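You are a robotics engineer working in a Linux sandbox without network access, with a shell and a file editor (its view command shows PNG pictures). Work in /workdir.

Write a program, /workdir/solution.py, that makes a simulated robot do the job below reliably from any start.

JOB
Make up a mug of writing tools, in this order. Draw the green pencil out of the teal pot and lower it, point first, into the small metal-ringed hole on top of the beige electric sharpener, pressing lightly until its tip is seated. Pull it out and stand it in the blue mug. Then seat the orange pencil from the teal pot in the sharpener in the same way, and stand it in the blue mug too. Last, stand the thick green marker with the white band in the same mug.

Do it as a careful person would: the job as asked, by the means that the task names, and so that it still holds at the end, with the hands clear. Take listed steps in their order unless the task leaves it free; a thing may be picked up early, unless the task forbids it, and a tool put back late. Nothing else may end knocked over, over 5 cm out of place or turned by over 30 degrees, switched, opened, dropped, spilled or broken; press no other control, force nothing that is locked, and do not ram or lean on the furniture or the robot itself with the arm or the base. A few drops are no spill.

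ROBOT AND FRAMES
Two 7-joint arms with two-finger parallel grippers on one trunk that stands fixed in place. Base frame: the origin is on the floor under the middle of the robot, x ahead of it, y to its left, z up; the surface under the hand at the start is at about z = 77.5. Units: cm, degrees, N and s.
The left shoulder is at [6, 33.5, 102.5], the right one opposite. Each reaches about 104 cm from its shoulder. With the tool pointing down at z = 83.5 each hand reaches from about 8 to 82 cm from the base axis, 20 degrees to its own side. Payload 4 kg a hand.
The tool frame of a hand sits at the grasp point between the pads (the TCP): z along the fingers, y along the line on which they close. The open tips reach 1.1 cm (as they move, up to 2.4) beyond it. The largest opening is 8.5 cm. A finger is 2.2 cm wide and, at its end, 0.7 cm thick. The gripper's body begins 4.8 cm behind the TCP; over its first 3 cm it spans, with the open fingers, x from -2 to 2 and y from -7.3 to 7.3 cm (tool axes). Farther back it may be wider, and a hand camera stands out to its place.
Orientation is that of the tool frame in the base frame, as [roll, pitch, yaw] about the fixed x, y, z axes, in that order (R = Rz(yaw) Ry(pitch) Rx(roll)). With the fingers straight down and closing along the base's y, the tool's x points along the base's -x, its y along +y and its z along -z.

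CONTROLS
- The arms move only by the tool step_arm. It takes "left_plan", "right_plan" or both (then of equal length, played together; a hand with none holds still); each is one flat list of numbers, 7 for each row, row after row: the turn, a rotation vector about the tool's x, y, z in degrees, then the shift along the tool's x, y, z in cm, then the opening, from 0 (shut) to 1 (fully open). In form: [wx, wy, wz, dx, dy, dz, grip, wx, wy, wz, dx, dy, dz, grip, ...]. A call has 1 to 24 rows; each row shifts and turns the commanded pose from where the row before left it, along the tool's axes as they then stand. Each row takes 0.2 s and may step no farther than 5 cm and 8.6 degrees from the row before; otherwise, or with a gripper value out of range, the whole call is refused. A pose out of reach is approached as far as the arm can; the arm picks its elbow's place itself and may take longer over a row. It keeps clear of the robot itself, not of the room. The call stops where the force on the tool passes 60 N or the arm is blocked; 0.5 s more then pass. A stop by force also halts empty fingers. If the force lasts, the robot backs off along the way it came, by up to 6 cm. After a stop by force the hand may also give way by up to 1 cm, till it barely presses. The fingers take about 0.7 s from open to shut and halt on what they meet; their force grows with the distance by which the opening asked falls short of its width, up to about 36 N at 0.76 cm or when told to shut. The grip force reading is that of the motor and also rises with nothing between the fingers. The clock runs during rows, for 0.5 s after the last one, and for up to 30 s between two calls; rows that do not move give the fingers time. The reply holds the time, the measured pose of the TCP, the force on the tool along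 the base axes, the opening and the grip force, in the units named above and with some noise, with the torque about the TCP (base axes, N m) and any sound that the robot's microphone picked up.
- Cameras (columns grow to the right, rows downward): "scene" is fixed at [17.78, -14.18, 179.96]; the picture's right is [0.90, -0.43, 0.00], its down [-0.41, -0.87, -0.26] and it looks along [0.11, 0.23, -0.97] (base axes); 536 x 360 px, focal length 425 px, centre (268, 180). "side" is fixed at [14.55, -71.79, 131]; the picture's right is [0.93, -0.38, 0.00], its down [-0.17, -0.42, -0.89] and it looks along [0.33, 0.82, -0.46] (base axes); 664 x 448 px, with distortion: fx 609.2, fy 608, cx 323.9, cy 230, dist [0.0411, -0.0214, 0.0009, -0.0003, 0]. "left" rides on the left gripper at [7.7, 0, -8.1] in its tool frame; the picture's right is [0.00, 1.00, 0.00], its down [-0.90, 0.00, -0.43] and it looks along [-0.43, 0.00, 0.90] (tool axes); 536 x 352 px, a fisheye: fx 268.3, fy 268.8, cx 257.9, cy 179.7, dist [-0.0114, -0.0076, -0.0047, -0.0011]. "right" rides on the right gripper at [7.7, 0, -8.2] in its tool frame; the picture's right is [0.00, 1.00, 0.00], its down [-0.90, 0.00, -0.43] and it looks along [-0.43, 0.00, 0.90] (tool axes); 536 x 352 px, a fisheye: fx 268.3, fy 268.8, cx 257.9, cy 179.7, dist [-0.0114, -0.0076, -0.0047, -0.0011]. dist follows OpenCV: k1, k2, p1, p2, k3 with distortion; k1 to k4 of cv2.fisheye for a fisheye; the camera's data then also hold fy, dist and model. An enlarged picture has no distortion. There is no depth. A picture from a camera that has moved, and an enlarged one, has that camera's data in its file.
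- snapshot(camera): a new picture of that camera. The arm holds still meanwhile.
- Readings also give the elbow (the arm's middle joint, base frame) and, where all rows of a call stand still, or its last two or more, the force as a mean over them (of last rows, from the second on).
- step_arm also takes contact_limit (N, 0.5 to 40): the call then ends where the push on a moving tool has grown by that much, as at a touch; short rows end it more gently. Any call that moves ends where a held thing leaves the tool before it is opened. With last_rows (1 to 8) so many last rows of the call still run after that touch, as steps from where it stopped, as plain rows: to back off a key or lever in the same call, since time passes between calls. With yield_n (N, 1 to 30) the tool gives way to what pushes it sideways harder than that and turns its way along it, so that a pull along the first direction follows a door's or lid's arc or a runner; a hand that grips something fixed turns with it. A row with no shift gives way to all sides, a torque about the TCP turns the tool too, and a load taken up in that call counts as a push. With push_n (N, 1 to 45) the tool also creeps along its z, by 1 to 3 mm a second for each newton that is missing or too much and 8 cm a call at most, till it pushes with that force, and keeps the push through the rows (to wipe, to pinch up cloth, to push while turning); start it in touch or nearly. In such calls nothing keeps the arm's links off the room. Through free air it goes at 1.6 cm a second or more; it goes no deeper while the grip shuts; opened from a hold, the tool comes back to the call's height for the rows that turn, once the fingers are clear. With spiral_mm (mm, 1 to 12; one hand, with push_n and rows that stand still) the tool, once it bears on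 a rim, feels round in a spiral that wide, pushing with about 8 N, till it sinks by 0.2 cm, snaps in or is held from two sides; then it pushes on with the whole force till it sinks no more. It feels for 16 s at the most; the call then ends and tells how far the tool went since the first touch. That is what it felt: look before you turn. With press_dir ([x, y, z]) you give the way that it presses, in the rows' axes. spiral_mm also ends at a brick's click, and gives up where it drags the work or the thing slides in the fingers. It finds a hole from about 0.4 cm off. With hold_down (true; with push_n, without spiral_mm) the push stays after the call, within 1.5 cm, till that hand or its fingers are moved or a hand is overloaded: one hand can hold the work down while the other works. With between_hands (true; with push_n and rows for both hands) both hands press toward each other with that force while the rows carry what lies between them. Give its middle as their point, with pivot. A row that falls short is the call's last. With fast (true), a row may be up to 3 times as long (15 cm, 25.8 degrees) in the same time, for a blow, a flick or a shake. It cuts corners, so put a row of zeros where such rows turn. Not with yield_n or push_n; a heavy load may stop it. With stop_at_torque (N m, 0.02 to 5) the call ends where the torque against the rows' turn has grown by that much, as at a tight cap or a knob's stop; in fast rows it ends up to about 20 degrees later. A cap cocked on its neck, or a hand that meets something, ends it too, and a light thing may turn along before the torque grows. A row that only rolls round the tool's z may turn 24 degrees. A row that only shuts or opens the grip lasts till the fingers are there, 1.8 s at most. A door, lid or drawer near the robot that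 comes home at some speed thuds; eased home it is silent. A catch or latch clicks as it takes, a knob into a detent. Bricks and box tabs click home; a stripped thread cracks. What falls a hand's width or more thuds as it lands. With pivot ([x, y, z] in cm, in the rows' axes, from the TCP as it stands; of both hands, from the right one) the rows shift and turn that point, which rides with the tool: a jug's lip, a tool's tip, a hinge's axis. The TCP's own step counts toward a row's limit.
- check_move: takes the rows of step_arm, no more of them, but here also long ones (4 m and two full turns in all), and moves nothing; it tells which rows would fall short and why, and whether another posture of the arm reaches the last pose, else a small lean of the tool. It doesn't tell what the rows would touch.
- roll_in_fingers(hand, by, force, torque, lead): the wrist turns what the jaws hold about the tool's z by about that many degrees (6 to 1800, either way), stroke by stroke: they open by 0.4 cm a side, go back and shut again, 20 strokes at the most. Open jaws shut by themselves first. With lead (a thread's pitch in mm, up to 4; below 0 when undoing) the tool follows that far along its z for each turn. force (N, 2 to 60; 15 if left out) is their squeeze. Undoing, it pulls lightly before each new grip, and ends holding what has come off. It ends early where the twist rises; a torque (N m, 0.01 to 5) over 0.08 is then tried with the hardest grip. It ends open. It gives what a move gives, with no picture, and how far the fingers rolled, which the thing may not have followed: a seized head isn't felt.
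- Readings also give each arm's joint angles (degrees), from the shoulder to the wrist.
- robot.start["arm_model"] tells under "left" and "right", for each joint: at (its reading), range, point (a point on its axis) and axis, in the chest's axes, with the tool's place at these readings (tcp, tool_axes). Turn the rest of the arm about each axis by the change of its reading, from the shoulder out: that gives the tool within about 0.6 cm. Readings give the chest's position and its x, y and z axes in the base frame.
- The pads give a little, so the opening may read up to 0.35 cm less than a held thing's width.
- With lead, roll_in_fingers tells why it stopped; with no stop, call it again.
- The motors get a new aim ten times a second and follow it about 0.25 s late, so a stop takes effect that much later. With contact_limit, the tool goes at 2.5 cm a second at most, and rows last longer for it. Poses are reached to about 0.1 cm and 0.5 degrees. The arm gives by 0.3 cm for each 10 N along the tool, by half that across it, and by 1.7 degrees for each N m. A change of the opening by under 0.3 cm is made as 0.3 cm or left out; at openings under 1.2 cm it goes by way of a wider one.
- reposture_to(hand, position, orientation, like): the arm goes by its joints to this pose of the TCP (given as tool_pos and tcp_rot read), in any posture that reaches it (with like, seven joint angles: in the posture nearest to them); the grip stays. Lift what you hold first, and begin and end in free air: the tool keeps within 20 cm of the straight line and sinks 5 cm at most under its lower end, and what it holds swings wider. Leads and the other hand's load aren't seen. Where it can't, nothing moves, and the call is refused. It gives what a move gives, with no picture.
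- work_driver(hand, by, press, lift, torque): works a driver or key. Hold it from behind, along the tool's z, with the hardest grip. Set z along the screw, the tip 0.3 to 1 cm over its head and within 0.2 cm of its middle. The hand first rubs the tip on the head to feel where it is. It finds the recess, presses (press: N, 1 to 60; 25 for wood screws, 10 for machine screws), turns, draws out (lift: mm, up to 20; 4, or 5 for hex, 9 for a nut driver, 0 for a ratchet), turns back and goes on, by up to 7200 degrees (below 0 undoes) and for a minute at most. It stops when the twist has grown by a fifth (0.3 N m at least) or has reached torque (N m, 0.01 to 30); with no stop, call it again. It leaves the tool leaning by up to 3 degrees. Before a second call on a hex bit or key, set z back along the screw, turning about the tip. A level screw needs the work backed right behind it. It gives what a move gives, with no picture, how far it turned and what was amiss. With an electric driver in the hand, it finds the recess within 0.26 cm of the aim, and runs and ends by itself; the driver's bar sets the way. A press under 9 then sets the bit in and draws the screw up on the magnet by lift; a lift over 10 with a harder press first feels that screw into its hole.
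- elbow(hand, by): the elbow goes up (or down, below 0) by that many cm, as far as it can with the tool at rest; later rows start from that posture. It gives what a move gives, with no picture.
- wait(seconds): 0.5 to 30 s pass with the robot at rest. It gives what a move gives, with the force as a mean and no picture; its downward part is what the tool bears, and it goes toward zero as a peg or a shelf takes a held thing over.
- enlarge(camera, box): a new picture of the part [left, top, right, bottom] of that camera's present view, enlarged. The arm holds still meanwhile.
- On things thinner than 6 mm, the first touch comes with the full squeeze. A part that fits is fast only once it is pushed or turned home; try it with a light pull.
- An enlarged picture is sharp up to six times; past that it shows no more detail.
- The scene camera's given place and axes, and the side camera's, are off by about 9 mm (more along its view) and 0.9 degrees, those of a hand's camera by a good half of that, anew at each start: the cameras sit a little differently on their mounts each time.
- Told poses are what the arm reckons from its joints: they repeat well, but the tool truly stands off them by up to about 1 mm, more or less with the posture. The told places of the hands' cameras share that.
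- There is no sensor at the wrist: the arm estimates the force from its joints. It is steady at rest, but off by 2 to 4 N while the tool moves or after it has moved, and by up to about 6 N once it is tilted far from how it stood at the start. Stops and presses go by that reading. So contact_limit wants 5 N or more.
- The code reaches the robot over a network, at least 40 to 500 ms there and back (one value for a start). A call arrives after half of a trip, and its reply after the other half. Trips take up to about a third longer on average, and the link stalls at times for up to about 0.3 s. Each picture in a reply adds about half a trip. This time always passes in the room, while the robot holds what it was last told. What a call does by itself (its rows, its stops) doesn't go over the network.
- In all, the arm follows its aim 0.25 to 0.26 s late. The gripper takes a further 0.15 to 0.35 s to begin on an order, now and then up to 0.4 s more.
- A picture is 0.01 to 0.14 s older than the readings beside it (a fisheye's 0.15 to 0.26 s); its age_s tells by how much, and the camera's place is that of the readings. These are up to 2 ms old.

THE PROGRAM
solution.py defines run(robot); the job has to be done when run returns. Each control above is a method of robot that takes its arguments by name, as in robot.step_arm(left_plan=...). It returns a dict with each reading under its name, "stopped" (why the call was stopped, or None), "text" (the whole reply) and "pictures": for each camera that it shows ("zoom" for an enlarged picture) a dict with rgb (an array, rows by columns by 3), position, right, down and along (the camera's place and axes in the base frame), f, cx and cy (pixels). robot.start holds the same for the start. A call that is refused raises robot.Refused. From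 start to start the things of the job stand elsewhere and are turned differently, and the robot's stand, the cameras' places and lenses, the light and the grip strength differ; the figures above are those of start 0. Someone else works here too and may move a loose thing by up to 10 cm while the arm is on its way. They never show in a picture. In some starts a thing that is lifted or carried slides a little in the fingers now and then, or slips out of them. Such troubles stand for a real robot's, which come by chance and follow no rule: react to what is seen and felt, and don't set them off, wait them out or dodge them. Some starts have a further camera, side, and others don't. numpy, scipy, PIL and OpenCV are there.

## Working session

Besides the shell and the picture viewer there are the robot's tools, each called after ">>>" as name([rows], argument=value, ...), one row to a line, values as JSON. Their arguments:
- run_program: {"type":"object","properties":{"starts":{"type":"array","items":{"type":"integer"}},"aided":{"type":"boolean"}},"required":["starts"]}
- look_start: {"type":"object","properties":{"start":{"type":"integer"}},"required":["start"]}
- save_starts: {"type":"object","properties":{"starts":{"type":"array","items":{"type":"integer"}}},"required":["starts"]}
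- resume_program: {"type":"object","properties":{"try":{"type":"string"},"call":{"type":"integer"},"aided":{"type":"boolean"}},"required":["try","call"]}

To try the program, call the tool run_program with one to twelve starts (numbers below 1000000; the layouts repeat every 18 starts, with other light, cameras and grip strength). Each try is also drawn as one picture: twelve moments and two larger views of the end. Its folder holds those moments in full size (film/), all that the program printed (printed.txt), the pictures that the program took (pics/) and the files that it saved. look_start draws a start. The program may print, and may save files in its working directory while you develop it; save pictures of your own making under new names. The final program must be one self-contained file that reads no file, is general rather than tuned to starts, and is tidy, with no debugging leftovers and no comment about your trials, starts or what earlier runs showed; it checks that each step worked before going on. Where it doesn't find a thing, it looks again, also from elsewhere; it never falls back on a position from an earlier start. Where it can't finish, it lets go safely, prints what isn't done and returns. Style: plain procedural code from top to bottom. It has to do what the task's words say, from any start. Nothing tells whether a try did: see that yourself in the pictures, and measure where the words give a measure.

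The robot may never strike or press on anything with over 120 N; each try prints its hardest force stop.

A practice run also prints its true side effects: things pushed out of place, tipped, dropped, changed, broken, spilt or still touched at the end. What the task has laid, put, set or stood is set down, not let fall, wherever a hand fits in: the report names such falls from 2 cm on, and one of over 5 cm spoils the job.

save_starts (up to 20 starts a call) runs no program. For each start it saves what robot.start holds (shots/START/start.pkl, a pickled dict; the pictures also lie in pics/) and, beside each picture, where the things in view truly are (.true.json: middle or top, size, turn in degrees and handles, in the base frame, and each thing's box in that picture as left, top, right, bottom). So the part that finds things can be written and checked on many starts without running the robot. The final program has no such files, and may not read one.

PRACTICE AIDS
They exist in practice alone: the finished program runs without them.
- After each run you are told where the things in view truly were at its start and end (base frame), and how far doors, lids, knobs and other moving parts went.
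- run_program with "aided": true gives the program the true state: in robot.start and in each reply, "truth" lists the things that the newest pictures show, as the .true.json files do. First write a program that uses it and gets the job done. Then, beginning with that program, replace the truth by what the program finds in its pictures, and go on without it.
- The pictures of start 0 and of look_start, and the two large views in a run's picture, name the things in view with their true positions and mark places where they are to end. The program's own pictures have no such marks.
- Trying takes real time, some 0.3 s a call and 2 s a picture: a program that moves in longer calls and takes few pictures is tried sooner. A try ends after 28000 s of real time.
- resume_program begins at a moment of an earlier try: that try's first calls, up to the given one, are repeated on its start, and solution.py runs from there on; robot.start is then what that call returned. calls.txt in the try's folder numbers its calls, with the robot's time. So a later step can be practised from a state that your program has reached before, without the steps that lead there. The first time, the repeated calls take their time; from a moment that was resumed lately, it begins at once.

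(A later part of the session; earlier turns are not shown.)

>>> run_program(starts=[42000,42001,42002,42003,42004,42005,42006,42007,42008,42009,42010,42011])

```text
start 42000: the program ran to its end; ended at 413 s after 326 calls; force stops 0; side effects: none; picture: runs/025_start42000/film.png
truly, at the start (base frame, cm): pencil middle [38.7, -7.0, 86.7], turned -36.0 degrees; pencil sharpener hole top [70.0, -3.0, 82.5], turned -90.0 degrees; mug blue top [37.2, 38.5, 78.2], turned -37.0 degrees; pencil middle [38.7, -3.0, 86.7], turned 36.0 degrees; marker middle [34.0, -15.5, 78.2], turned 180.0 degrees; pencil middle [35.0, -8.2, 86.7], turned -108.0 degrees; pencil middle [32.6, -5.0, 86.7], turned 180.0 degrees; pencil middle [35.0, -1.8, 86.7], turned 108.0 degrees; teal pencil pot middle [36.0, -5.0, 82.5], turned 180.0 degrees; store receipt middle [50.5, 20.5, 77.5], turned -88.0 degrees; mug middle [38.6, 37.4, 82.2], turned -37.0 degrees; gift certificate middle [50.5, -8.0, 77.5], turned -92.0 degrees; time card middle [50.5, -22.5, 77.5], turned -87.0 degrees; index card middle [50.5, 6.5, 77.5], turned -90.0 degrees; expense card middle [50.5, 35.0, 77.5], turned -93.0 degrees; hole punch lever middle [68.4, 27.0, 83.3], turned to -0.0 degrees (shut 0.0, open 11.0)
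truly, at the end (base frame, cm): pencil middle [34.1, 39.2, 86.9], turned -3.0 degrees; pencil sharpener hole top [70.0, -3.0, 82.5], turned -90.0 degrees; pencil middle [35.8, 35.7, 86.9], turned 56.0 degrees; marker middle [39.5, 38.2, 84.7], turned 86.0 degrees; pencil middle [46.8, -43.0, 77.8], turned 2.0 degrees; pencil middle [50.2, -43.0, 77.8], turned 178.0 degrees; pen middle [53.2, -43.0, 77.9], turned 0.0 degrees; parcel middle [32.0, -58.0, 81.0], turned -95.0 degrees; out tray middle [34.0, 74.0, 79.0], turned 0.0 degrees; thick envelope middle [53.0, 69.0, 77.8], turned -94.0 degrees; adding machine zero key middle [63.4, -40.5, 80.2], slid to -0.0 (shut 0.0, open 0.3); adding machine clear key middle [63.4, -37.4, 80.2], slid to -0.0 (shut 0.0, open 0.3); adding machine three key middle [66.4, -43.6, 80.9], slid to -0.0 (shut 0.0, open 0.3); adding machine total key middle [66.4, -46.7, 80.9], slid to -0.0 (shut 0.0, open 0.3); adding machine two key middle [66.4, -40.5, 80.9], slid to -0.0 (shut 0.0, open 0.3); adding machine one key middle [66.4, -37.4, 80.9], slid to -0.0 (shut 0.0, open 0.3)
truly, parts that move: hole punch lever turns from 0 (shut) to 11 (open) degrees: -0 at the start, -0 to -0 on the way, -0 at the end; adding machine clear key slides from 0 (shut) to 3 (open) mm: -0 at the start, -0 to -0 on the way, -0 at the end; seal embosser lever turns from 0 (shut) to 11 (open) degrees: -0 at the start, -0 to -0 on the way, -0 at the end; adding machine four key slides from 0 (shut) to 3 (open) mm: -0 at the start, -0 to -0 on the way, -0 at the end; adding machine one key slides from 0 (shut) to 3 (open) mm: -0 at the start, -0 to -0 on the way, -0 at the end; adding machine seven key slides from 0 (shut) to 3 (open) mm: -0 at the start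, -0 to -0 on the way, -0 at the end; stapler lever turns from 0 (shut) to 11 (open) degrees: -0 at the start, -0 to -0 on the way, -0 at the end; adding machine zero key slides from 0 (shut) to 3 (open) mm: -0 at the start, -0 to -0 on the way, -0 at the end
Both pencils were seated in the sharpener, and all three things stand in the mug.

start 42001: the program ran to its end; ended at 501 s after 352 calls; force stops 0; side effects: none; picture: runs/025_start42001/film.png
truly, at the start (base frame, cm): pencil middle [38.7, -12.0, 86.7], turned -36.0 degrees; mug blue top [31.1, 19.5, 78.2], turned -132.0 degrees; pencil middle [38.7, -8.0, 86.7], turned 36.0 degrees; marker middle [34.0, -20.5, 78.2], turned 180.0 degrees; mug middle [29.9, 18.2, 82.2], turned -132.0 degrees; pencil middle [35.0, -6.8, 86.7], turned 108.0 degrees; store receipt middle [50.5, 15.5, 77.5], turned -88.0 degrees; index card middle [50.5, 1.5, 77.5], turned -90.0 degrees; pencil middle [32.6, -10.0, 86.7], turned 180.0 degrees; pencil middle [34.9, -13.2, 86.7], turned -108.0 degrees; expense card middle [50.5, 30.0, 77.5], turned -93.0 degrees; seal embosser lever middle [69.1, 7.0, 83.8], turned to -0.0 degrees (shut 0.0, open 11.0); hole punch lever middle [68.4, 22.0, 83.3], turned to -0.0 degrees (shut 0.0, open 11.0); teal pencil pot middle [36.0, -10.0, 82.5], turned 180.0 degrees; time card middle [50.5, -27.5, 77.5], turned -87.0 degrees; pencil middle [46.8, -48.0, 77.8], turned 2.0 degrees
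truly, at the end (base frame, cm): pencil middle [27.9, 19.7, 86.9], turned 62.0 degrees; mug blue top [31.1, 19.5, 78.2], turned -132.0 degrees; pencil middle [30.3, 16.4, 86.9], turned 65.0 degrees; marker middle [33.1, 20.5, 84.7], turned 116.0 degrees; pencil middle [46.8, -48.0, 77.8], turned 2.0 degrees; pencil middle [50.2, -48.0, 77.8], turned 178.0 degrees; out tray middle [34.0, 69.0, 79.0], turned 0.0 degrees; pen middle [53.2, -48.0, 77.9], turned 0.0 degrees; thick envelope middle [53.0, 64.0, 77.8], turned -94.0 degrees; adding machine zero key middle [63.4, -45.5, 80.2], slid to -0.0 (shut 0.0, open 0.3); adding machine clear key middle [63.4, -42.4, 80.2], slid to -0.0 (shut 0.0, open 0.3); adding machine two key middle [66.4, -45.5, 80.9], slid to -0.0 (shut 0.0, open 0.3); adding machine one key middle [66.4, -42.4, 80.9], slid to -0.0 (shut 0.0, open 0.3); adding machine three key middle [66.4, -48.6, 80.9], slid to -0.0 (shut 0.0, open 0.3); parcel middle [32.0, -63.0, 81.0], turned -95.0 degrees; adding machine total key middle [66.4, -51.7, 80.9], slid to -0.0 (shut 0.0, open 0.3)
truly, parts that move: seal embosser lever turns from 0 (shut) to 11 (open) degrees: -0 at the start, -0 to -0 on the way, -0 at the end; hole punch lever turns from 0 (shut) to 11 (open) degrees: -0 at the start, -0 to -0 on the way, -0 at the end; adding machine clear key slides from 0 (shut) to 3 (open) mm: -0 at the start, -0 to -0 on the way, -0 at the end; adding machine zero key slides from 0 (shut) to 3 (open) mm: -0 at the start, -0 to -0 on the way, -0 at the end; adding machine one key slides from 0 (shut) to 3 (open) mm: -0 at the start, -0 to -0 on the way, -0 at the end; adding machine two key slides from 0 (shut) to 3 (open) mm: -0 at the start, -0 to -0 on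 the way, -0 at the end; adding machine four key slides from 0 (shut) to 3 (open) mm: -0 at the start, -0 to -0 on the way, -0 at the end; adding machine three key slides from 0 (shut) to 3 (open) mm: -0 at the start, -0 to -0 on the way, -0 at the end
Both pencils were seated in the sharpener, and all three things stand in the mug.

start 42002: the program ran to its end; ended at 426 s after 317 calls; force stops 0; side effects: none; picture: runs/025_start42002/film.png
truly, at the start (base frame, cm): pencil middle [38.7, -7.0, 86.7], turned -36.0 degrees; pencil sharpener hole top [70.0, -3.0, 82.5], turned -90.0 degrees; mug blue top [30.8, 26.5, 78.2], turned 154.0 degrees; pencil middle [38.7, -3.0, 86.7], turned 36.0 degrees; marker middle [34.0, -15.5, 78.2], turned 180.0 degrees; pencil middle [35.0, -8.2, 86.7], turned -108.0 degrees; pencil middle [32.6, -5.0, 86.7], turned 180.0 degrees; pencil middle [35.0, -1.8, 86.7], turned 108.0 degrees; mug middle [29.2, 27.3, 82.2], turned 154.0 degrees; teal pencil pot middle [36.0, -5.0, 82.5], turned 180.0 degrees; store receipt middle [50.5, 20.5, 77.5], turned -88.0 degrees; time card middle [50.5, -22.5, 77.5], turned -87.0 degrees; index card middle [50.5, 6.5, 77.5], turned -90.0 degrees; gift certificate middle [50.5, -8.0, 77.5], turned -92.0 degrees; seal embosser lever middle [69.1, 12.0, 83.8], turned to -0.0 degrees (shut 0.0, open 11.0); hole punch lever middle [68.4, 27.0, 83.3], turned to -0.0 degrees (shut 0.0, open 11.0)
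truly, at the end (base frame, cm): pencil middle [27.6, 26.6, 86.9], turned 64.0 degrees; pencil sharpener hole top [70.0, -3.0, 82.5], turned -90.0 degrees; mug blue top [30.8, 26.5, 78.2], turned 154.0 degrees; pencil middle [30.2, 23.4, 86.9], turned 54.0 degrees; marker middle [32.7, 27.9, 84.7], turned 111.0 degrees; pencil middle [46.8, -43.0, 77.8], turned 2.0 degrees; pencil middle [50.2, -43.0, 77.8], turned 178.0 degrees; pen middle [53.2, -43.0, 77.9], turned 0.0 degrees; parcel middle [32.0, -58.0, 81.0], turned -95.0 degrees; out tray middle [34.0, 74.0, 79.0], turned 0.0 degrees; thick envelope middle [53.0, 69.0, 77.8], turned -94.0 degrees; adding machine zero key middle [63.4, -40.5, 80.2], slid to -0.0 (shut 0.0, open 0.3); adding machine clear key middle [63.4, -37.4, 80.2], slid to -0.0 (shut 0.0, open 0.3); adding machine three key middle [66.4, -43.6, 80.9], slid to -0.0 (shut 0.0, open 0.3); adding machine total key middle [66.4, -46.7, 80.9], slid to -0.0 (shut 0.0, open 0.3); adding machine two key middle [66.4, -40.5, 80.9], slid to -0.0 (shut 0.0, open 0.3)
truly, parts that move: seal embosser lever turns from 0 (shut) to 11 (open) degrees: -0 at the start, -0 to -0 on the way, -0 at the end; hole punch lever turns from 0 (shut) to 11 (open) degrees: -0 at the start, -0 to -0 on the way, -0 at the end; adding machine clear key slides from 0 (shut) to 3 (open) mm: -0 at the start, -0 to -0 on the way, -0 at the end; adding machine four key slides from 0 (shut) to 3 (open) mm: -0 at the start, -0 to -0 on the way, -0 at the end; adding machine one key slides from 0 (shut) to 3 (open) mm: -0 at the start, -0 to -0 on the way, -0 at the end; adding machine seven key slides from 0 (shut) to 3 (open) mm: -0 at the start, -0 to -0 on the way, -0 at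 the end; adding machine zero key slides from 0 (shut) to 3 (open) mm: -0 at the start, -0 to -0 on the way, -0 at the end; adding machine three key slides from 0 (shut) to 3 (open) mm: -0 at the start, -0 to -0 on the way, -0 at the end
Both pencils were seated in the sharpener, and all three things stand in the mug.

start 42003: the program ran to its end; ended at 550 s after 353 calls; force stops 0; side effects: none; picture: runs/025_start42003/film.png
truly, at the start (base frame, cm): pencil middle [38.7, -7.0, 86.7], turned -36.0 degrees; mug blue top [23.9, 6.0, 78.2], turned -13.0 degrees; pencil middle [38.7, -3.0, 86.7], turned 36.0 degrees; marker middle [34.0, -15.5, 78.2], turned 180.0 degrees; pencil middle [35.0, -1.8, 86.7], turned 108.0 degrees; pencil middle [32.6, -5.0, 86.7], turned 180.0 degrees; pencil middle [35.0, -8.2, 86.7], turned -108.0 degrees; mug middle [25.6, 5.6, 82.2], turned -13.0 degrees; teal pencil pot middle [36.0, -5.0, 82.5], turned 180.0 degrees; time card middle [50.5, -22.5, 77.5], turned -87.0 degrees; index card middle [50.5, 6.5, 77.5], turned -90.0 degrees; gift certificate middle [50.5, -8.0, 77.5], turned -92.0 degrees; store receipt middle [50.5, 20.5, 77.5], turned -88.0 degrees; pencil middle [46.8, -43.0, 77.8], turned 2.0 degrees; seal embosser lever middle [69.1, 12.0, 83.8], turned to -0.0 degrees (shut 0.0, open 11.0); adding machine clear key middle [63.4, -37.4, 80.2], slid to -0.0 (shut 0.0, open 0.3)
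truly, at the end (base frame, cm): pencil middle [22.5, 3.2, 86.9], turned 35.0 degrees; mug blue top [23.9, 6.0, 78.2], turned -13.0 degrees; pencil middle [21.6, 8.1, 86.9], turned 106.0 degrees; marker middle [25.4, 7.8, 84.7], turned 137.0 degrees; pencil middle [46.8, -43.0, 77.8], turned 2.0 degrees; pencil middle [50.2, -43.0, 77.8], turned 178.0 degrees; pen middle [53.2, -43.0, 77.9], turned 0.0 degrees; out tray middle [34.0, 74.0, 79.0], turned 0.0 degrees; parcel middle [32.0, -58.0, 81.0], turned -95.0 degrees; thick envelope middle [53.0, 69.0, 77.8], turned -94.0 degrees; adding machine zero key middle [63.4, -40.5, 80.2], slid to -0.0 (shut 0.0, open 0.3); adding machine clear key middle [63.4, -37.4, 80.2], slid to -0.0 (shut 0.0, open 0.3); adding machine three key middle [66.4, -43.6, 80.9], slid to -0.0 (shut 0.0, open 0.3); adding machine total key middle [66.4, -46.7, 80.9], slid to -0.0 (shut 0.0, open 0.3); adding machine two key middle [66.4, -40.5, 80.9], slid to -0.0 (shut 0.0, open 0.3); adding machine one key middle [66.4, -37.4, 80.9], slid to -0.0 (shut 0.0, open 0.3)
truly, parts that move: seal embosser lever turns from 0 (shut) to 11 (open) degrees: -0 at the start, -0 to -0 on the way, -0 at the end; adding machine clear key slides from 0 (shut) to 3 (open) mm: -0 at the start, -0 to -0 on the way, -0 at the end; adding machine four key slides from 0 (shut) to 3 (open) mm: -0 at the start, -0 to -0 on the way, -0 at the end; adding machine one key slides from 0 (shut) to 3 (open) mm: -0 at the start, -0 to -0 on the way, -0 at the end; adding machine seven key slides from 0 (shut) to 3 (open) mm: -0 at the start, -0 to -0 on the way, -0 at the end; hole punch lever turns from 0 (shut) to 11 (open) degrees: -0 at the start, -0 to -0 on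 the way, -0 at the end; adding machine zero key slides from 0 (shut) to 3 (open) mm: -0 at the start, -0 to -0 on the way, -0 at the end; adding machine three key slides from 0 (shut) to 3 (open) mm: -0 at the start, -0 to -0 on the way, -0 at the end
Both pencils were seated in the sharpener, and all three things stand in the mug.

start 42004: the program ran to its end; ended at 419 s after 330 calls; force stops 0; side effects: none; picture: runs/025_start42004/film.png
truly, at the start (base frame, cm): pencil middle [38.7, -7.0, 86.7], turned -36.0 degrees; pencil sharpener hole top [70.0, -3.0, 82.5], turned -90.0 degrees; mug blue top [31.8, 38.8, 78.2], turned 54.0 degrees; pencil middle [38.7, -3.0, 86.7], turned 36.0 degrees; marker middle [34.0, -15.5, 78.2], turned 180.0 degrees; pencil middle [35.0, -8.2, 86.7], turned -108.0 degrees; pencil middle [32.6, -5.0, 86.7], turned 180.0 degrees; pencil middle [35.0, -1.8, 86.7], turned 108.0 degrees; store receipt middle [50.5, 20.5, 77.5], turned -88.0 degrees; teal pencil pot middle [36.0, -5.0, 82.5], turned 180.0 degrees; index card middle [50.5, 6.5, 77.5], turned -90.0 degrees; mug middle [32.9, 40.2, 82.2], turned 54.0 degrees; time card middle [50.5, -22.5, 77.5], turned -87.0 degrees; gift certificate middle [50.5, -8.0, 77.5], turned -92.0 degrees; expense card middle [50.5, 35.0, 77.5], turned -93.0 degrees; seal embosser lever middle [69.1, 12.0, 83.8], turned to -0.0 degrees (shut 0.0, open 11.0)
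truly, at the end (base frame, cm): pencil middle [28.7, 39.0, 86.9], turned 25.0 degrees; pencil sharpener hole top [70.0, -3.0, 82.5], turned -90.0 degrees; mug blue top [31.8, 38.8, 78.2], turned 54.0 degrees; pencil middle [30.4, 36.0, 86.9], turned 33.0 degrees; marker middle [34.1, 38.9, 84.7], turned 88.0 degrees; pencil middle [46.8, -43.0, 77.8], turned 2.0 degrees; pencil middle [50.2, -43.0, 77.8], turned 178.0 degrees; pen middle [53.2, -43.0, 77.9], turned 0.0 degrees; parcel middle [32.0, -58.0, 81.0], turned -95.0 degrees; out tray middle [34.0, 74.0, 79.0], turned 0.0 degrees; thick envelope middle [53.0, 69.0, 77.8], turned -94.0 degrees; adding machine zero key middle [63.4, -40.5, 80.2], slid to -0.0 (shut 0.0, open 0.3); adding machine clear key middle [63.4, -37.4, 80.2], slid to -0.0 (shut 0.0, open 0.3); adding machine three key middle [66.4, -43.6, 80.9], slid to -0.0 (shut 0.0, open 0.3); adding machine total key middle [66.4, -46.7, 80.9], slid to -0.0 (shut 0.0, open 0.3); adding machine two key middle [66.4, -40.5, 80.9], slid to -0.0 (shut 0.0, open 0.3)
truly, parts that move: seal embosser lever turns from 0 (shut) to 11 (open) degrees: -0 at the start, -0 to -0 on the way, -0 at the end; adding machine clear key slides from 0 (shut) to 3 (open) mm: -0 at the start, -0 to -0 on the way, -0 at the end; adding machine four key slides from 0 (shut) to 3 (open) mm: -0 at the start, -0 to -0 on the way, -0 at the end; adding machine one key slides from 0 (shut) to 3 (open) mm: -0 at the start, -0 to -0 on the way, -0 at the end; adding machine seven key slides from 0 (shut) to 3 (open) mm: -0 at the start, -0 to -0 on the way, -0 at the end; hole punch lever turns from 0 (shut) to 11 (open) degrees: -0 at the start, -0 to -0 on the way, -0 at the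 end; stapler lever turns from 0 (shut) to 11 (open) degrees: -0 at the start, -0 to -0 on the way, -0 at the end; adding machine zero key slides from 0 (shut) to 3 (open) mm: -0 at the start, -0 to -0 on the way, -0 at the end
Both pencils were seated in the sharpener, and all three things stand in the mug.

start 42005: the program ran to its end; ended at 429 s after 318 calls; force stops 0; side effects: none; picture: runs/025_start42005/film.png
truly, at the start (base frame, cm): pencil middle [43.7, -7.0, 86.7], turned -36.0 degrees; mug blue top [34.6, 19.7, 78.2], turned -1.0 degrees; pencil middle [43.7, -3.0, 86.7], turned 36.0 degrees; marker middle [39.0, -15.5, 78.2], turned 180.0 degrees; pencil middle [40.0, -8.2, 86.7], turned -108.0 degrees; pencil middle [40.0, -1.8, 86.7], turned 108.0 degrees; pencil middle [37.6, -5.0, 86.7], turned 180.0 degrees; mug middle [36.4, 19.7, 82.2], turned -1.0 degrees; teal pencil pot middle [41.0, -5.0, 82.5], turned 180.0 degrees; index card middle [55.5, 6.5, 77.5], turned -90.0 degrees; store receipt middle [55.5, 20.5, 77.5], turned -88.0 degrees; time card middle [55.5, -22.5, 77.5], turned -87.0 degrees; gift certificate middle [55.5, -8.0, 77.5], turned -92.0 degrees; seal embosser lever middle [74.1, 12.0, 83.8], turned to -0.0 degrees (shut 0.0, open 11.0); pencil middle [51.8, -43.0, 77.8], turned 2.0 degrees; expense card middle [55.5, 35.0, 77.5], turned -93.0 degrees
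truly, at the end (base frame, cm): pencil middle [31.6, 20.3, 86.9], turned 64.0 degrees; mug blue top [34.6, 19.7, 78.2], turned -1.0 degrees; pencil middle [33.4, 16.8, 86.9], turned 63.0 degrees; marker middle [36.9, 20.2, 84.7], turned 106.0 degrees; parcel middle [37.0, -58.0, 81.0], turned -95.0 degrees; out tray middle [39.0, 74.0, 79.0], turned 0.0 degrees; pencil middle [51.8, -43.0, 77.8], turned 2.0 degrees; pencil middle [55.2, -43.0, 77.8], turned 178.0 degrees; pen middle [58.2, -43.0, 77.9], turned 0.0 degrees; thick envelope middle [58.0, 69.0, 77.8], turned -94.0 degrees
truly, parts that move: seal embosser lever turns from 0 (shut) to 11 (open) degrees: -0 at the start, -0 to -0 on the way, -0 at the end; adding machine clear key slides from 0 (shut) to 3 (open) mm: -0 at the start, -0 to -0 on the way, -0 at the end; adding machine one key slides from 0 (shut) to 3 (open) mm: -0 at the start, -0 to -0 on the way, -0 at the end; adding machine four key slides from 0 (shut) to 3 (open) mm: -0 at the start, -0 to -0 on the way, -0 at the end; adding machine seven key slides from 0 (shut) to 3 (open) mm: -0 at the start, -0 to -0 on the way, -0 at the end; adding machine five key slides from 0 (shut) to 3 (open) mm: -0 at the start, -0 to -0 on the way, -0 at the end; adding machine eight key slides from 0 (shut) to 3 (open) mm: -0 at the start, -0 to -0 on the way, -0 at the end; adding machine two key slides from 0 (shut) to 3 (open) mm: -0 at the start, -0 to -0 on the way, -0 at the end
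Both pencils were seated in the sharpener, and all three things stand in the mug.

start 42006: the program ran to its end; ended at 425 s after 321 calls; force stops 0; side effects: none; picture: runs/025_start42006/film.png
truly, at the start (base frame, cm): pencil middle [38.7, -7.0, 86.7], turned -36.0 degrees; mug blue top [26.2, 23.0, 78.2], turned -99.0 degrees; pencil middle [38.7, -3.0, 86.7], turned 36.0 degrees; marker middle [34.0, -15.5, 78.2], turned 180.0 degrees; pencil middle [35.0, -8.2, 86.7], turned -108.0 degrees; pencil middle [32.6, -5.0, 86.7], turned 180.0 degrees; pencil middle [35.0, -1.8, 86.7], turned 108.0 degrees; teal pencil pot middle [36.0, -5.0, 82.5], turned 180.0 degrees; store receipt middle [50.5, 20.5, 77.5], turned -88.0 degrees; index card middle [50.5, 6.5, 77.5], turned -90.0 degrees; mug middle [25.9, 21.2, 82.2], turned -99.0 degrees; time card middle [50.5, -22.5, 77.5], turned -87.0 degrees; gift certificate middle [50.5, -8.0, 77.5], turned -92.0 degrees; seal embosser lever middle [69.1, 12.0, 83.8], turned to -0.0 degrees (shut 0.0, open 11.0); hole punch lever middle [68.4, 27.0, 83.3], turned to -0.0 degrees (shut 0.0, open 11.0); expense card middle [50.5, 35.0, 77.5], turned -93.0 degrees
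truly, at the end (base frame, cm): pencil middle [23.1, 22.9, 86.9], turned 63.0 degrees; mug blue top [26.2, 23.0, 78.2], turned -99.0 degrees; pencil middle [25.4, 19.9, 86.9], turned 46.0 degrees; marker middle [28.5, 23.7, 84.7], turned 115.0 degrees; pencil middle [46.8, -43.0, 77.8], turned 2.0 degrees; pencil middle [50.2, -43.0, 77.8], turned 178.0 degrees; pen middle [53.2, -43.0, 77.9], turned 0.0 degrees; parcel middle [32.0, -58.0, 81.0], turned -95.0 degrees; out tray middle [34.0, 74.0, 79.0], turned 0.0 degrees; thick envelope middle [53.0, 69.0, 77.8], turned -94.0 degrees; adding machine zero key middle [63.4, -40.5, 80.2], slid to -0.0 (shut 0.0, open 0.3); adding machine clear key middle [63.4, -37.4, 80.2], slid to -0.0 (shut 0.0, open 0.3); adding machine three key middle [66.4, -43.6, 80.9], slid to -0.0 (shut 0.0, open 0.3); adding machine total key middle [66.4, -46.7, 80.9], slid to -0.0 (shut 0.0, open 0.3); adding machine two key middle [66.4, -40.5, 80.9], slid to -0.0 (shut 0.0, open 0.3); adding machine one key middle [66.4, -37.4, 80.9], slid to -0.0 (shut 0.0, open 0.3)
truly, parts that move: seal embosser lever turns from 0 (shut) to 11 (open) degrees: -0 at the start, -0 to -0 on the way, -0 at the end; hole punch lever turns from 0 (shut) to 11 (open) degrees: -0 at the start, -0 to -0 on the way, -0 at the end; adding machine clear key slides from 0 (shut) to 3 (open) mm: -0 at the start, -0 to -0 on the way, -0 at the end; adding machine four key slides from 0 (shut) to 3 (open) mm: -0 at the start, -0 to -0 on the way, -0 at the end; adding machine one key slides from 0 (shut) to 3 (open) mm: -0 at the start, -0 to -0 on the way, -0 at the end; adding machine seven key slides from 0 (shut) to 3 (open) mm: -0 at the start, -0 to -0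 on the way, -0 at the end; adding machine zero key slides from 0 (shut) to 3 (open) mm: -0 at the start, -0 to -0 on the way, -0 at the end; adding machine three key slides from 0 (shut) to 3 (open) mm: -0 at the start, -0 to -0 on the way, -0 at the end
Both pencils were seated in the sharpener, and all three things stand in the mug.

start 42007: the program ran to its end; ended at 459 s after 384 calls; force stops 0; side effects: none; picture: runs/025_start42007/film.png
truly, at the start (base frame, cm): pencil middle [38.7, -2.0, 86.7], turned -36.0 degrees; pencil middle [38.7, 2.0, 86.7], turned 36.0 degrees; marker middle [34.0, -10.5, 78.2], turned 180.0 degrees; store receipt middle [50.5, 25.5, 77.5], turned -88.0 degrees; pencil middle [35.0, -3.2, 86.7], turned -108.0 degrees; hole punch lever middle [68.4, 32.0, 83.3], turned to -0.0 degrees (shut 0.0, open 11.0); index card middle [50.5, 11.5, 77.5], turned -90.0 degrees; expense card middle [50.5, 40.0, 77.5], turned -93.0 degrees; pencil middle [32.6, 0.0, 86.7], turned 180.0 degrees; seal embosser lever middle [69.1, 17.0, 83.8], turned to -0.0 degrees (shut 0.0, open 11.0); pencil middle [35.0, 3.2, 86.7], turned 108.0 degrees; mug middle [33.2, 40.9, 82.2], turned -93.0 degrees; hole punch middle [68.3, 32.0, 81.2], turned -90.0 degrees; teal pencil pot middle [36.0, 0.0, 82.5], turned 180.0 degrees; seal embosser middle [68.3, 17.0, 82.5], turned -90.0 degrees; stapler lever middle [69.7, 48.0, 82.8], turned to -0.0 degrees (shut 0.0, open 11.0)
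truly, at the end (base frame, cm): pencil middle [30.2, 43.4, 86.9], turned 28.0 degrees; pencil middle [36.2, 41.5, 86.9], turned 20.0 degrees; marker middle [32.5, 40.5, 84.7], turned 77.0 degrees; parcel middle [32.0, -53.0, 81.0], turned -95.0 degrees; pencil middle [46.8, -38.0, 77.8], turned 2.0 degrees; pencil middle [50.2, -38.0, 77.8], turned 178.0 degrees; pen middle [53.2, -38.0, 77.9], turned 0.0 degrees; thick envelope middle [53.0, 74.0, 77.8], turned -94.0 degrees; out tray middle [34.0, 79.0, 79.0], turned 0.0 degrees; adding machine total key middle [66.4, -41.7, 80.9], slid to -0.0 (shut 0.0, open 0.3); fuel receipt middle [51.0, 54.0, 77.5], turned -86.0 degrees; adding machine zero key middle [63.4, -35.5, 80.2], slid to -0.0 (shut 0.0, open 0.3); adding machine three key middle [66.4, -38.6, 80.9], slid to -0.0 (shut 0.0, open 0.3); adding machine two key middle [66.4, -35.5, 80.9], slid to -0.0 (shut 0.0, open 0.3); adding machine clear key middle [63.4, -32.4, 80.2], slid to -0.0 (shut 0.0, open 0.3); adding machine plus key middle [69.4, -41.7, 81.6], slid to -0.0 (shut 0.0, open 0.3)
truly, parts that move: hole punch lever turns from 0 (shut) to 11 (open) degrees: -0 at the start, -0 to -0 on the way, -0 at the end; seal embosser lever turns from 0 (shut) to 11 (open) degrees: -0 at the start, -0 to -0 on the way, -0 at the end; stapler lever turns from 0 (shut) to 11 (open) degrees: -0 at the start, -0 to -0 on the way, -0 at the end; adding machine clear key slides from 0 (shut) to 3 (open) mm: -0 at the start, -0 to -0 on the way, -0 at the end; adding machine four key slides from 0 (shut) to 3 (open) mm: -0 at the start, -0 to -0 on the way, -0 at the end; adding machine one key slides from 0 (shut) to 3 (open) mm: -0 at the start, -0 to -0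 on the way, -0 at the end; adding machine seven key slides from 0 (shut) to 3 (open) mm: -0 at the start, -0 to -0 on the way, -0 at the end; adding machine five key slides from 0 (shut) to 3 (open) mm: -0 at the start, -0 to -0 on the way, -0 at the end
Both pencils were seated in the sharpener, and all three things stand in the mug.

start 42008: the program ran to its end; ended at 444 s after 336 calls; force stops 0; side effects: none; picture: runs/025_start42008/film.png
truly, at the start (base frame, cm): pencil middle [38.7, -2.0, 86.7], turned -36.0 degrees; pencil sharpener hole top [70.0, 2.0, 82.5], turned -90.0 degrees; mug blue top [28.2, 14.7, 78.2], turned 140.0 degrees; pencil middle [38.7, 2.0, 86.7], turned 36.0 degrees; marker middle [34.0, -10.5, 78.2], turned 180.0 degrees; pencil middle [35.0, -3.2, 86.7], turned -108.0 degrees; pencil middle [32.6, 0.0, 86.7], turned 180.0 degrees; pencil middle [35.0, 3.2, 86.7], turned 108.0 degrees; teal pencil pot middle [36.0, 0.0, 82.5], turned 180.0 degrees; time card middle [50.5, -17.5, 77.5], turned -87.0 degrees; gift certificate middle [50.5, -3.0, 77.5], turned -92.0 degrees; mug middle [26.8, 15.8, 82.2], turned 140.0 degrees; pencil middle [46.8, -38.0, 77.8], turned 2.0 degrees; adding machine clear key middle [63.4, -32.3, 80.2], slid to -0.0 (shut 0.0, open 0.3); pencil middle [50.2, -38.0, 77.8], turned 178.0 degrees; store receipt middle [50.5, 25.5, 77.5], turned -88.0 degrees
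truly, at the end (base frame, cm): pencil middle [28.1, 17.8, 86.9], turned 48.0 degrees; pencil sharpener hole top [70.0, 2.0, 82.5], turned -90.0 degrees; mug blue top [28.2, 14.7, 78.2], turned 140.0 degrees; pencil middle [25.3, 13.7, 86.9], turned 83.0 degrees; marker middle [30.5, 14.1, 84.7], turned 136.0 degrees; parcel middle [32.0, -53.0, 81.0], turned -95.0 degrees; pencil middle [46.8, -38.0, 77.8], turned 2.0 degrees; pencil middle [50.2, -38.0, 77.8], turned 178.0 degrees; pen middle [53.2, -38.0, 77.9], turned 0.0 degrees; thick envelope middle [53.0, 74.0, 77.8], turned -94.0 degrees; out tray middle [34.0, 79.0, 79.0], turned 0.0 degrees; adding machine total key middle [66.4, -41.7, 80.9], slid to -0.0 (shut 0.0, open 0.3); fuel receipt middle [51.0, 54.0, 77.5], turned -86.0 degrees; adding machine zero key middle [63.4, -35.4, 80.2], slid to -0.0 (shut 0.0, open 0.3); adding machine three key middle [66.4, -38.6, 80.9], slid to -0.0 (shut 0.0, open 0.3); adding machine two key middle [66.4, -35.5, 80.9], slid to -0.0 (shut 0.0, open 0.3)
truly, parts that move: adding machine clear key slides from 0 (shut) to 3 (open) mm: -0 at the start, -0 to -0 on the way, -0 at the end; adding machine one key slides from 0 (shut) to 3 (open) mm: -0 at the start, -0 to -0 on the way, -0 at the end; seal embosser lever turns from 0 (shut) to 11 (open) degrees: -0 at the start, -0 to -0 on the way, -0 at the end; adding machine four key slides from 0 (shut) to 3 (open) mm: -0 at the start, -0 to -0 on the way, -0 at the end; adding machine seven key slides from 0 (shut) to 3 (open) mm: -0 at the start, -0 to -0 on the way, -0 at the end; adding machine five key slides from 0 (shut) to 3 (open) mm: -0 at the start, -0 to -0 on the way, -0 at the end; adding machine two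 key slides from 0 (shut) to 3 (open) mm: -0 at the start, -0 to -0 on the way, -0 at the end; adding machine eight key slides from 0 (shut) to 3 (open) mm: -0 at the start, -0 to -0 on the way, -0 at the end
Both pencils were seated in the sharpener, and all three things stand in the mug.

start 42009: the program ran to its end; ended at 443 s after 318 calls; force stops 0; side effects: none; picture: runs/025_start42009/film.png
truly, at the start (base frame, cm): pencil middle [43.7, -7.0, 86.7], turned -36.0 degrees; pencil sharpener hole top [75.0, -3.0, 82.5], turned -90.0 degrees; mug blue top [39.5, 10.0, 78.2], turned 53.0 degrees; pencil middle [43.7, -3.0, 86.7], turned 36.0 degrees; marker middle [39.0, -15.5, 78.2], turned 180.0 degrees; mug middle [40.6, 11.4, 82.2], turned 53.0 degrees; pencil middle [40.0, -8.2, 86.7], turned -108.0 degrees; pencil middle [40.0, -1.8, 86.7], turned 108.0 degrees; time card middle [55.5, -22.5, 77.5], turned -87.0 degrees; pencil middle [37.6, -5.0, 86.7], turned 180.0 degrees; pencil middle [51.8, -43.0, 77.8], turned 2.0 degrees; pencil middle [55.2, -43.0, 77.8], turned 178.0 degrees; store receipt middle [55.5, 20.5, 77.5], turned -88.0 degrees; pen middle [58.2, -43.0, 77.9], turned 0.0 degrees; teal pencil pot middle [41.0, -5.0, 82.5], turned 180.0 degrees; index card middle [55.5, 6.5, 77.5], turned -90.0 degrees
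truly, at the end (base frame, cm): pencil middle [40.2, 13.1, 86.9], turned 33.0 degrees; pencil sharpener hole top [75.0, -3.0, 82.5], turned -90.0 degrees; mug blue top [39.5, 10.0, 78.2], turned 53.0 degrees; pencil middle [36.4, 10.2, 86.9], turned 54.0 degrees; marker middle [39.9, 7.7, 84.7], turned 136.0 degrees; parcel middle [37.0, -58.0, 81.0], turned -95.0 degrees; out tray middle [39.0, 74.0, 79.0], turned 0.0 degrees; pencil middle [51.8, -43.0, 77.8], turned 2.0 degrees; pencil middle [55.2, -43.0, 77.8], turned 178.0 degrees; pen middle [58.2, -43.0, 77.9], turned 0.0 degrees; thick envelope middle [58.0, 69.0, 77.8], turned -94.0 degrees
truly, parts that move: adding machine clear key slides from 0 (shut) to 3 (open) mm: -0 at the start, -0 to -0 on the way, -0 at the end; adding machine zero key slides from 0 (shut) to 3 (open) mm: -0 at the start, -0 to -0 on the way, -0 at the end; adding machine one key slides from 0 (shut) to 3 (open) mm: -0 at the start, -0 to -0 on the way, -0 at the end; adding machine two key slides from 0 (shut) to 3 (open) mm: -0 at the start, -0 to -0 on the way, -0 at the end; adding machine three key slides from 0 (shut) to 3 (open) mm: -0 at the start, -0 to -0 on the way, -0 at the end; adding machine total key slides from 0 (shut) to 3 (open) mm: -0 at the start, -0 to -0 on the way, -0 at the end; seal embosser lever turns from 0 (shut) to 11 (open) degrees: -0 at the start, -0 to -0 on the way, -0 at the end; hole punch lever turns from 0 (shut) to 11 (open) degrees: -0 at the start, -0 to -0 on the way, -0 at the end
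Both pencils were seated in the sharpener, and all three things stand in the mug.

start 42010: the program ran to its end; ended at 397 s after 332 calls; force stops 0; side effects: none; picture: runs/025_start42010/film.png
truly, at the start (base frame, cm): pencil middle [38.7, -12.0, 86.7], turned -36.0 degrees; pencil sharpener hole top [70.0, -8.0, 82.5], turned -90.0 degrees; mug blue top [27.4, 27.6, 78.2], turned 161.0 degrees; pencil middle [38.7, -8.0, 86.7], turned 36.0 degrees; marker middle [34.0, -20.5, 78.2], turned 180.0 degrees; pencil middle [34.9, -13.2, 86.7], turned -108.0 degrees; pencil middle [32.6, -10.0, 86.7], turned 180.0 degrees; pencil middle [35.0, -6.8, 86.7], turned 108.0 degrees; teal pencil pot middle [36.0, -10.0, 82.5], turned 180.0 degrees; store receipt middle [50.5, 15.5, 77.5], turned -88.0 degrees; time card middle [50.5, -27.5, 77.5], turned -87.0 degrees; mug middle [25.7, 28.2, 82.2], turned 161.0 degrees; gift certificate middle [50.5, -13.0, 77.5], turned -92.0 degrees; index card middle [50.5, 1.5, 77.5], turned -90.0 degrees; expense card middle [50.5, 30.0, 77.5], turned -93.0 degrees; hole punch lever middle [68.4, 22.0, 83.3], turned to -0.0 degrees (shut 0.0, open 11.0)
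truly, at the end (base frame, cm): pencil middle [24.3, 27.5, 86.9], turned 69.0 degrees; pencil sharpener hole top [70.0, -8.0, 82.5], turned -90.0 degrees; mug blue top [27.4, 27.6, 78.2], turned 161.0 degrees; pencil middle [26.6, 24.6, 86.9], turned 47.0 degrees; marker middle [29.6, 28.3, 84.7], turned 104.0 degrees; pencil middle [46.8, -48.0, 77.8], turned 2.0 degrees; out tray middle [34.0, 69.0, 79.0], turned 0.0 degrees; pencil middle [50.2, -48.0, 77.8], turned 178.0 degrees; pen middle [53.2, -48.0, 77.9], turned 0.0 degrees; thick envelope middle [53.0, 64.0, 77.8], turned -94.0 degrees; adding machine zero key middle [63.4, -45.5, 80.2], slid to -0.0 (shut 0.0, open 0.3); adding machine clear key middle [63.4, -42.4, 80.2], slid to -0.0 (shut 0.0, open 0.3); adding machine two key middle [66.4, -45.5, 80.9], slid to -0.0 (shut 0.0, open 0.3); adding machine one key middle [66.4, -42.4, 80.9], slid to -0.0 (shut 0.0, open 0.3); adding machine three key middle [66.4, -48.6, 80.9], slid to -0.0 (shut 0.0, open 0.3); parcel middle [32.0, -63.0, 81.0], turned -95.0 degrees
truly, parts that move: hole punch lever turns from 0 (shut) to 11 (open) degrees: -0 at the start, -0 to -0 on the way, -0 at the end; seal embosser lever turns from 0 (shut) to 11 (open) degrees: -0 at the start, -0 to -0 on the way, -0 at the end; adding machine seven key slides from 0 (shut) to 3 (open) mm: -0 at the start, -0 to -0 on the way, -0 at the end; adding machine four key slides from 0 (shut) to 3 (open) mm: -0 at the start, -0 to -0 on the way, -0 at the end; adding machine one key slides from 0 (shut) to 3 (open) mm: -0 at the start, -0 to -0 on the way, -0 at the end; adding machine clear key slides from 0 (shut) to 3 (open) mm: -0 at the start, -0 to -0 on the way, -0 at the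 end; stapler lever turns from 0 (shut) to 11 (open) degrees: -0 at the start, -0 to -0 on the way, -0 at the end; adding machine zero key slides from 0 (shut) to 3 (open) mm: -0 at the start, -0 to -0 on the way, -0 at the end
Both pencils were seated in the sharpener, and all three things stand in the mug.

start 42011: the program ran to its end; ended at 463 s after 331 calls; force stops 0; side effects: none; picture: runs/025_start42011/film.png
truly, at the start (base frame, cm): pencil middle [38.7, -7.0, 86.7], turned -36.0 degrees; pencil sharpener hole top [70.0, -3.0, 82.5], turned -90.0 degrees; mug blue top [30.2, 21.6, 78.2], turned 119.0 degrees; pencil middle [38.7, -3.0, 86.7], turned 36.0 degrees; marker middle [34.0, -15.5, 78.2], turned 180.0 degrees; time card middle [50.5, -22.5, 77.5], turned -87.0 degrees; pencil middle [35.0, -8.2, 86.7], turned -108.0 degrees; adding machine clear key middle [63.4, -37.4, 80.2], slid to -0.0 (shut 0.0, open 0.3); pencil middle [46.8, -43.0, 77.8], turned 2.0 degrees; pencil middle [32.6, -5.0, 86.7], turned 180.0 degrees; pencil middle [50.2, -43.0, 77.8], turned 178.0 degrees; pen middle [53.2, -43.0, 77.9], turned 0.0 degrees; adding machine one key middle [66.4, -37.4, 80.9], slid to -0.0 (shut 0.0, open 0.3); adding machine zero key middle [63.4, -40.5, 80.2], slid to -0.0 (shut 0.0, open 0.3); pencil middle [35.0, -1.8, 86.7], turned 108.0 degrees; gift certificate middle [50.5, -8.0, 77.5], turned -92.0 degrees
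truly, at the end (base frame, cm): pencil middle [27.1, 21.9, 86.9], turned 66.0 degrees; pencil sharpener hole top [70.0, -3.0, 82.5], turned -90.0 degrees; mug blue top [30.2, 21.6, 78.2], turned 119.0 degrees; pencil middle [29.2, 18.6, 86.9], turned 42.0 degrees; marker middle [32.4, 22.4, 84.7], turned 112.0 degrees; pencil middle [46.8, -43.0, 77.8], turned 2.0 degrees; pencil middle [50.2, -43.0, 77.8], turned 178.0 degrees; pen middle [53.2, -43.0, 77.9], turned 0.0 degrees; parcel middle [32.0, -58.0, 81.0], turned -95.0 degrees; out tray middle [34.0, 74.0, 79.0], turned 0.0 degrees; thick envelope middle [53.0, 69.0, 77.8], turned -94.0 degrees; adding machine zero key middle [63.4, -40.5, 80.2], slid to -0.0 (shut 0.0, open 0.3); adding machine clear key middle [63.4, -37.4, 80.2], slid to -0.0 (shut 0.0, open 0.3); adding machine total key middle [66.4, -46.7, 80.9], slid to -0.0 (shut 0.0, open 0.3); adding machine three key middle [66.4, -43.6, 80.9], slid to -0.0 (shut 0.0, open 0.3); adding machine two key middle [66.4, -40.5, 80.9], slid to -0.0 (shut 0.0, open 0.3)
truly, parts that move: adding machine clear key slides from 0 (shut) to 3 (open) mm: -0 at the start, -0 to -0 on the way, -0 at the end; adding machine one key slides from 0 (shut) to 3 (open) mm: -0 at the start, -0 to -0 on the way, -0 at the end; adding machine zero key slides from 0 (shut) to 3 (open) mm: -0 at the start, -0 to -0 on the way, -0 at the end; adding machine two key slides from 0 (shut) to 3 (open) mm: -0 at the start, -0 to -0 on the way, -0 at the end; seal embosser lever turns from 0 (shut) to 11 (open) degrees: -0 at the start, -0 to -0 on the way, -0 at the end; adding machine four key slides from 0 (shut) to 3 (open) mm: -0 at the start, -0 to -0 on the way, -0 at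 the end; adding machine seven key slides from 0 (shut) to 3 (open) mm: -0 at the start, -0 to -0 on the way, -0 at the end; hole punch lever turns from 0 (shut) to 11 (open) degrees: -0 at the start, -0 to -0 on the way, -0 at the end
Both pencils were seated in the sharpener, and all three things stand in the mug.
```

View /workdir/runs/025_start42007/film.png

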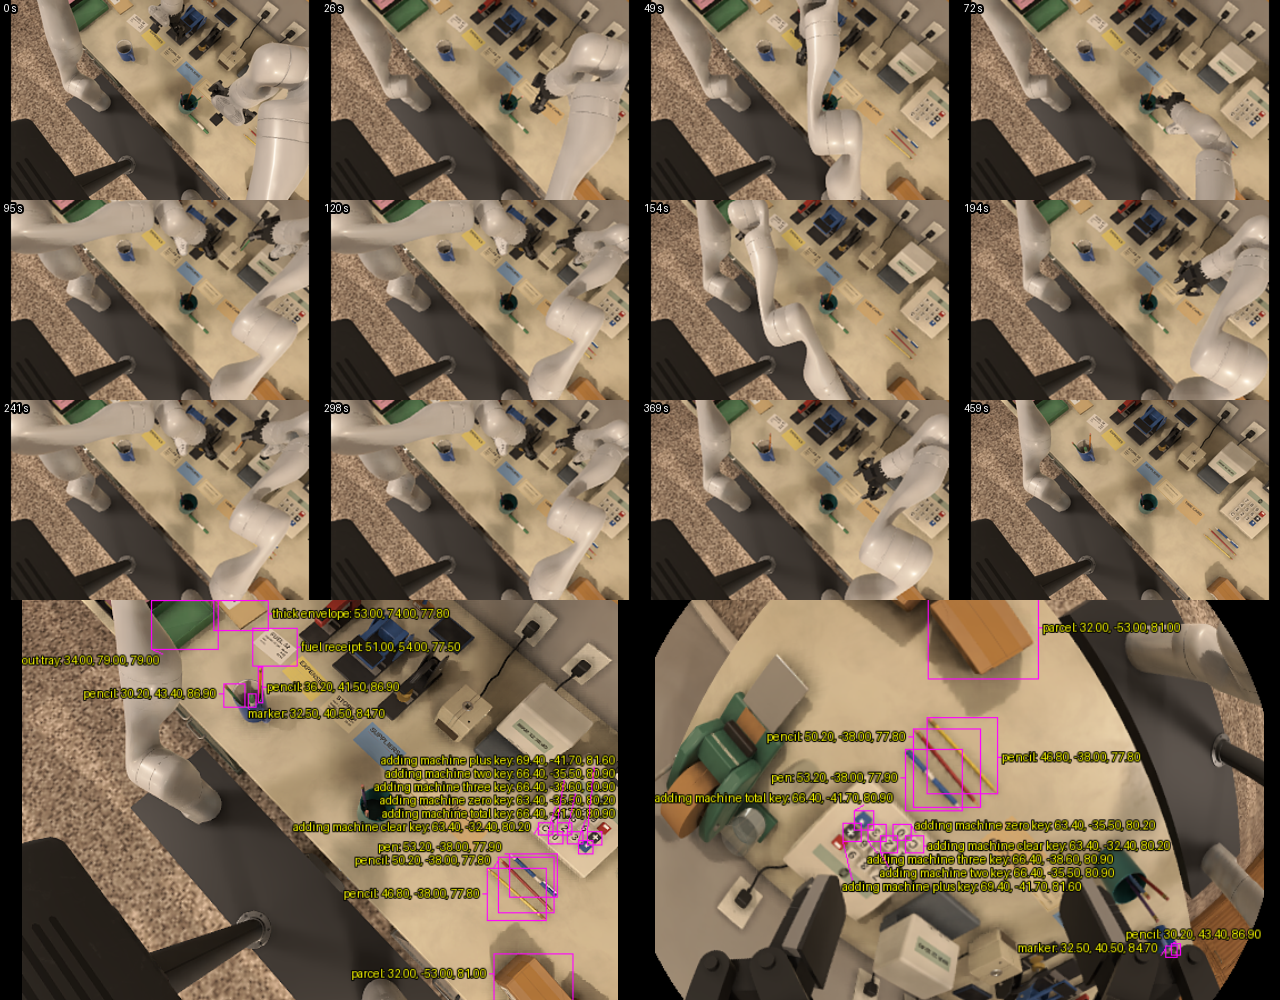

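```bash
cd /workdir && ls runs/025_start42007 runs/025_start42007/film && ls runs/025_start42007/pics | head -80 | tr '\n' ' ' && echo && sed -n 1,6p runs/025_start42007/calls.txt && for d in runs/025_*; do echo $d $(wc -l < $d/printed.txt) $(cat $d/printed.txt | tr '\n' '|'); done
```

```text
runs/025_start42007:
calls.txt
film
film.png
pics
printed.txt
solution.py

runs/025_start42007/film:
00_0s.png
01_26s.png
02_49s.png
03_72s.png
04_95s.png
05_120s.png
06_154s.png
07_194s.png
08_241s.png
09_298s.png
10_369s.png
11_459s.png
000_left.json 000_left.png 000_right.json 000_right.png 000_scene.json 000_scene.png 000_side.json 000_side.png 009_zoom.json 009_zoom.png 014_zoom.json 014_zoom.png 019_zoom.json 019_zoom.png 024_zoom.json 024_zoom.png 029_zoom.json 029_zoom.png 033_zoom.json 033_zoom.png 038_zoom.json 038_zoom.png 043_zoom.json 043_zoom.png 049_zoom.json 049_zoom.png 053_zoom.json 053_zoom.png 058_zoom.json 058_zoom.png 063_zoom.json 063_zoom.png 067_zoom.json 067_zoom.png 073_zoom.json 073_zoom.png 080_zoom.json 080_zoom.png 095_zoom.json 095_zoom.png 097_zoom.json 097_zoom.png 101_zoom.json 101_zoom.png 103_zoom.json 103_zoom.png 107_zoom.json 107_zoom.png 110_zoom.json 110_zoom.png 133_zoom.json 133_zoom.png 135_zoom.json 135_zoom.png 143_zoom.json 143_zoom.png 147_zoom.json 147_zoom.png 153_zoom.json 153_zoom.png 162_zoom.json 162_zoom.png 166_zoom.json 166_zoom.png 170_zoom.json 170_zoom.png 175_zoom.json 175_zoom.png 179_zoom.json 179_zoom.png 184_zoom.json 184_zoom.png 190_zoom.json 190_zoom.png 200_zoom.json 200_zoom.png 203_zoom.json 203_zoom.png 206_zoom.json 206_zoom.png 
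1 0.1 s check_move
2 0.2 s check_move
3 3.9 s step_arm
4 4.0 s check_move
5 9.4 s step_arm
6 12.8 s step_arm
runs/025_start42000 1 Both pencils were seated in the sharpener, and all three things stand in the mug.|
runs/025_start42001 1 Both pencils were seated in the sharpener, and all three things stand in the mug.|
runs/025_start42002 1 Both pencils were seated in the sharpener, and all three things stand in the mug.|
runs/025_start42003 1 Both pencils were seated in the sharpener, and all three things stand in the mug.|
runs/025_start42004 1 Both pencils were seated in the sharpener, and all three things stand in the mug.|
runs/025_start42005 1 Both pencils were seated in the sharpener, and all three things stand in the mug.|
runs/025_start42006 1 Both pencils were seated in the sharpener, and all three things stand in the mug.|
runs/025_start42007 1 Both pencils were seated in the sharpener, and all three things stand in the mug.|
runs/025_start42008 1 Both pencils were seated in the sharpener, and all three things stand in the mug.|
runs/025_start42009 1 Both pencils were seated in the sharpener, and all three things stand in the mug.|
runs/025_start42010 1 Both pencils were seated in the sharpener, and all three things stand in the mug.|
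runs/025_start42011 1 Both pencils were seated in the sharpener, and all three things stand in the mug.|
```

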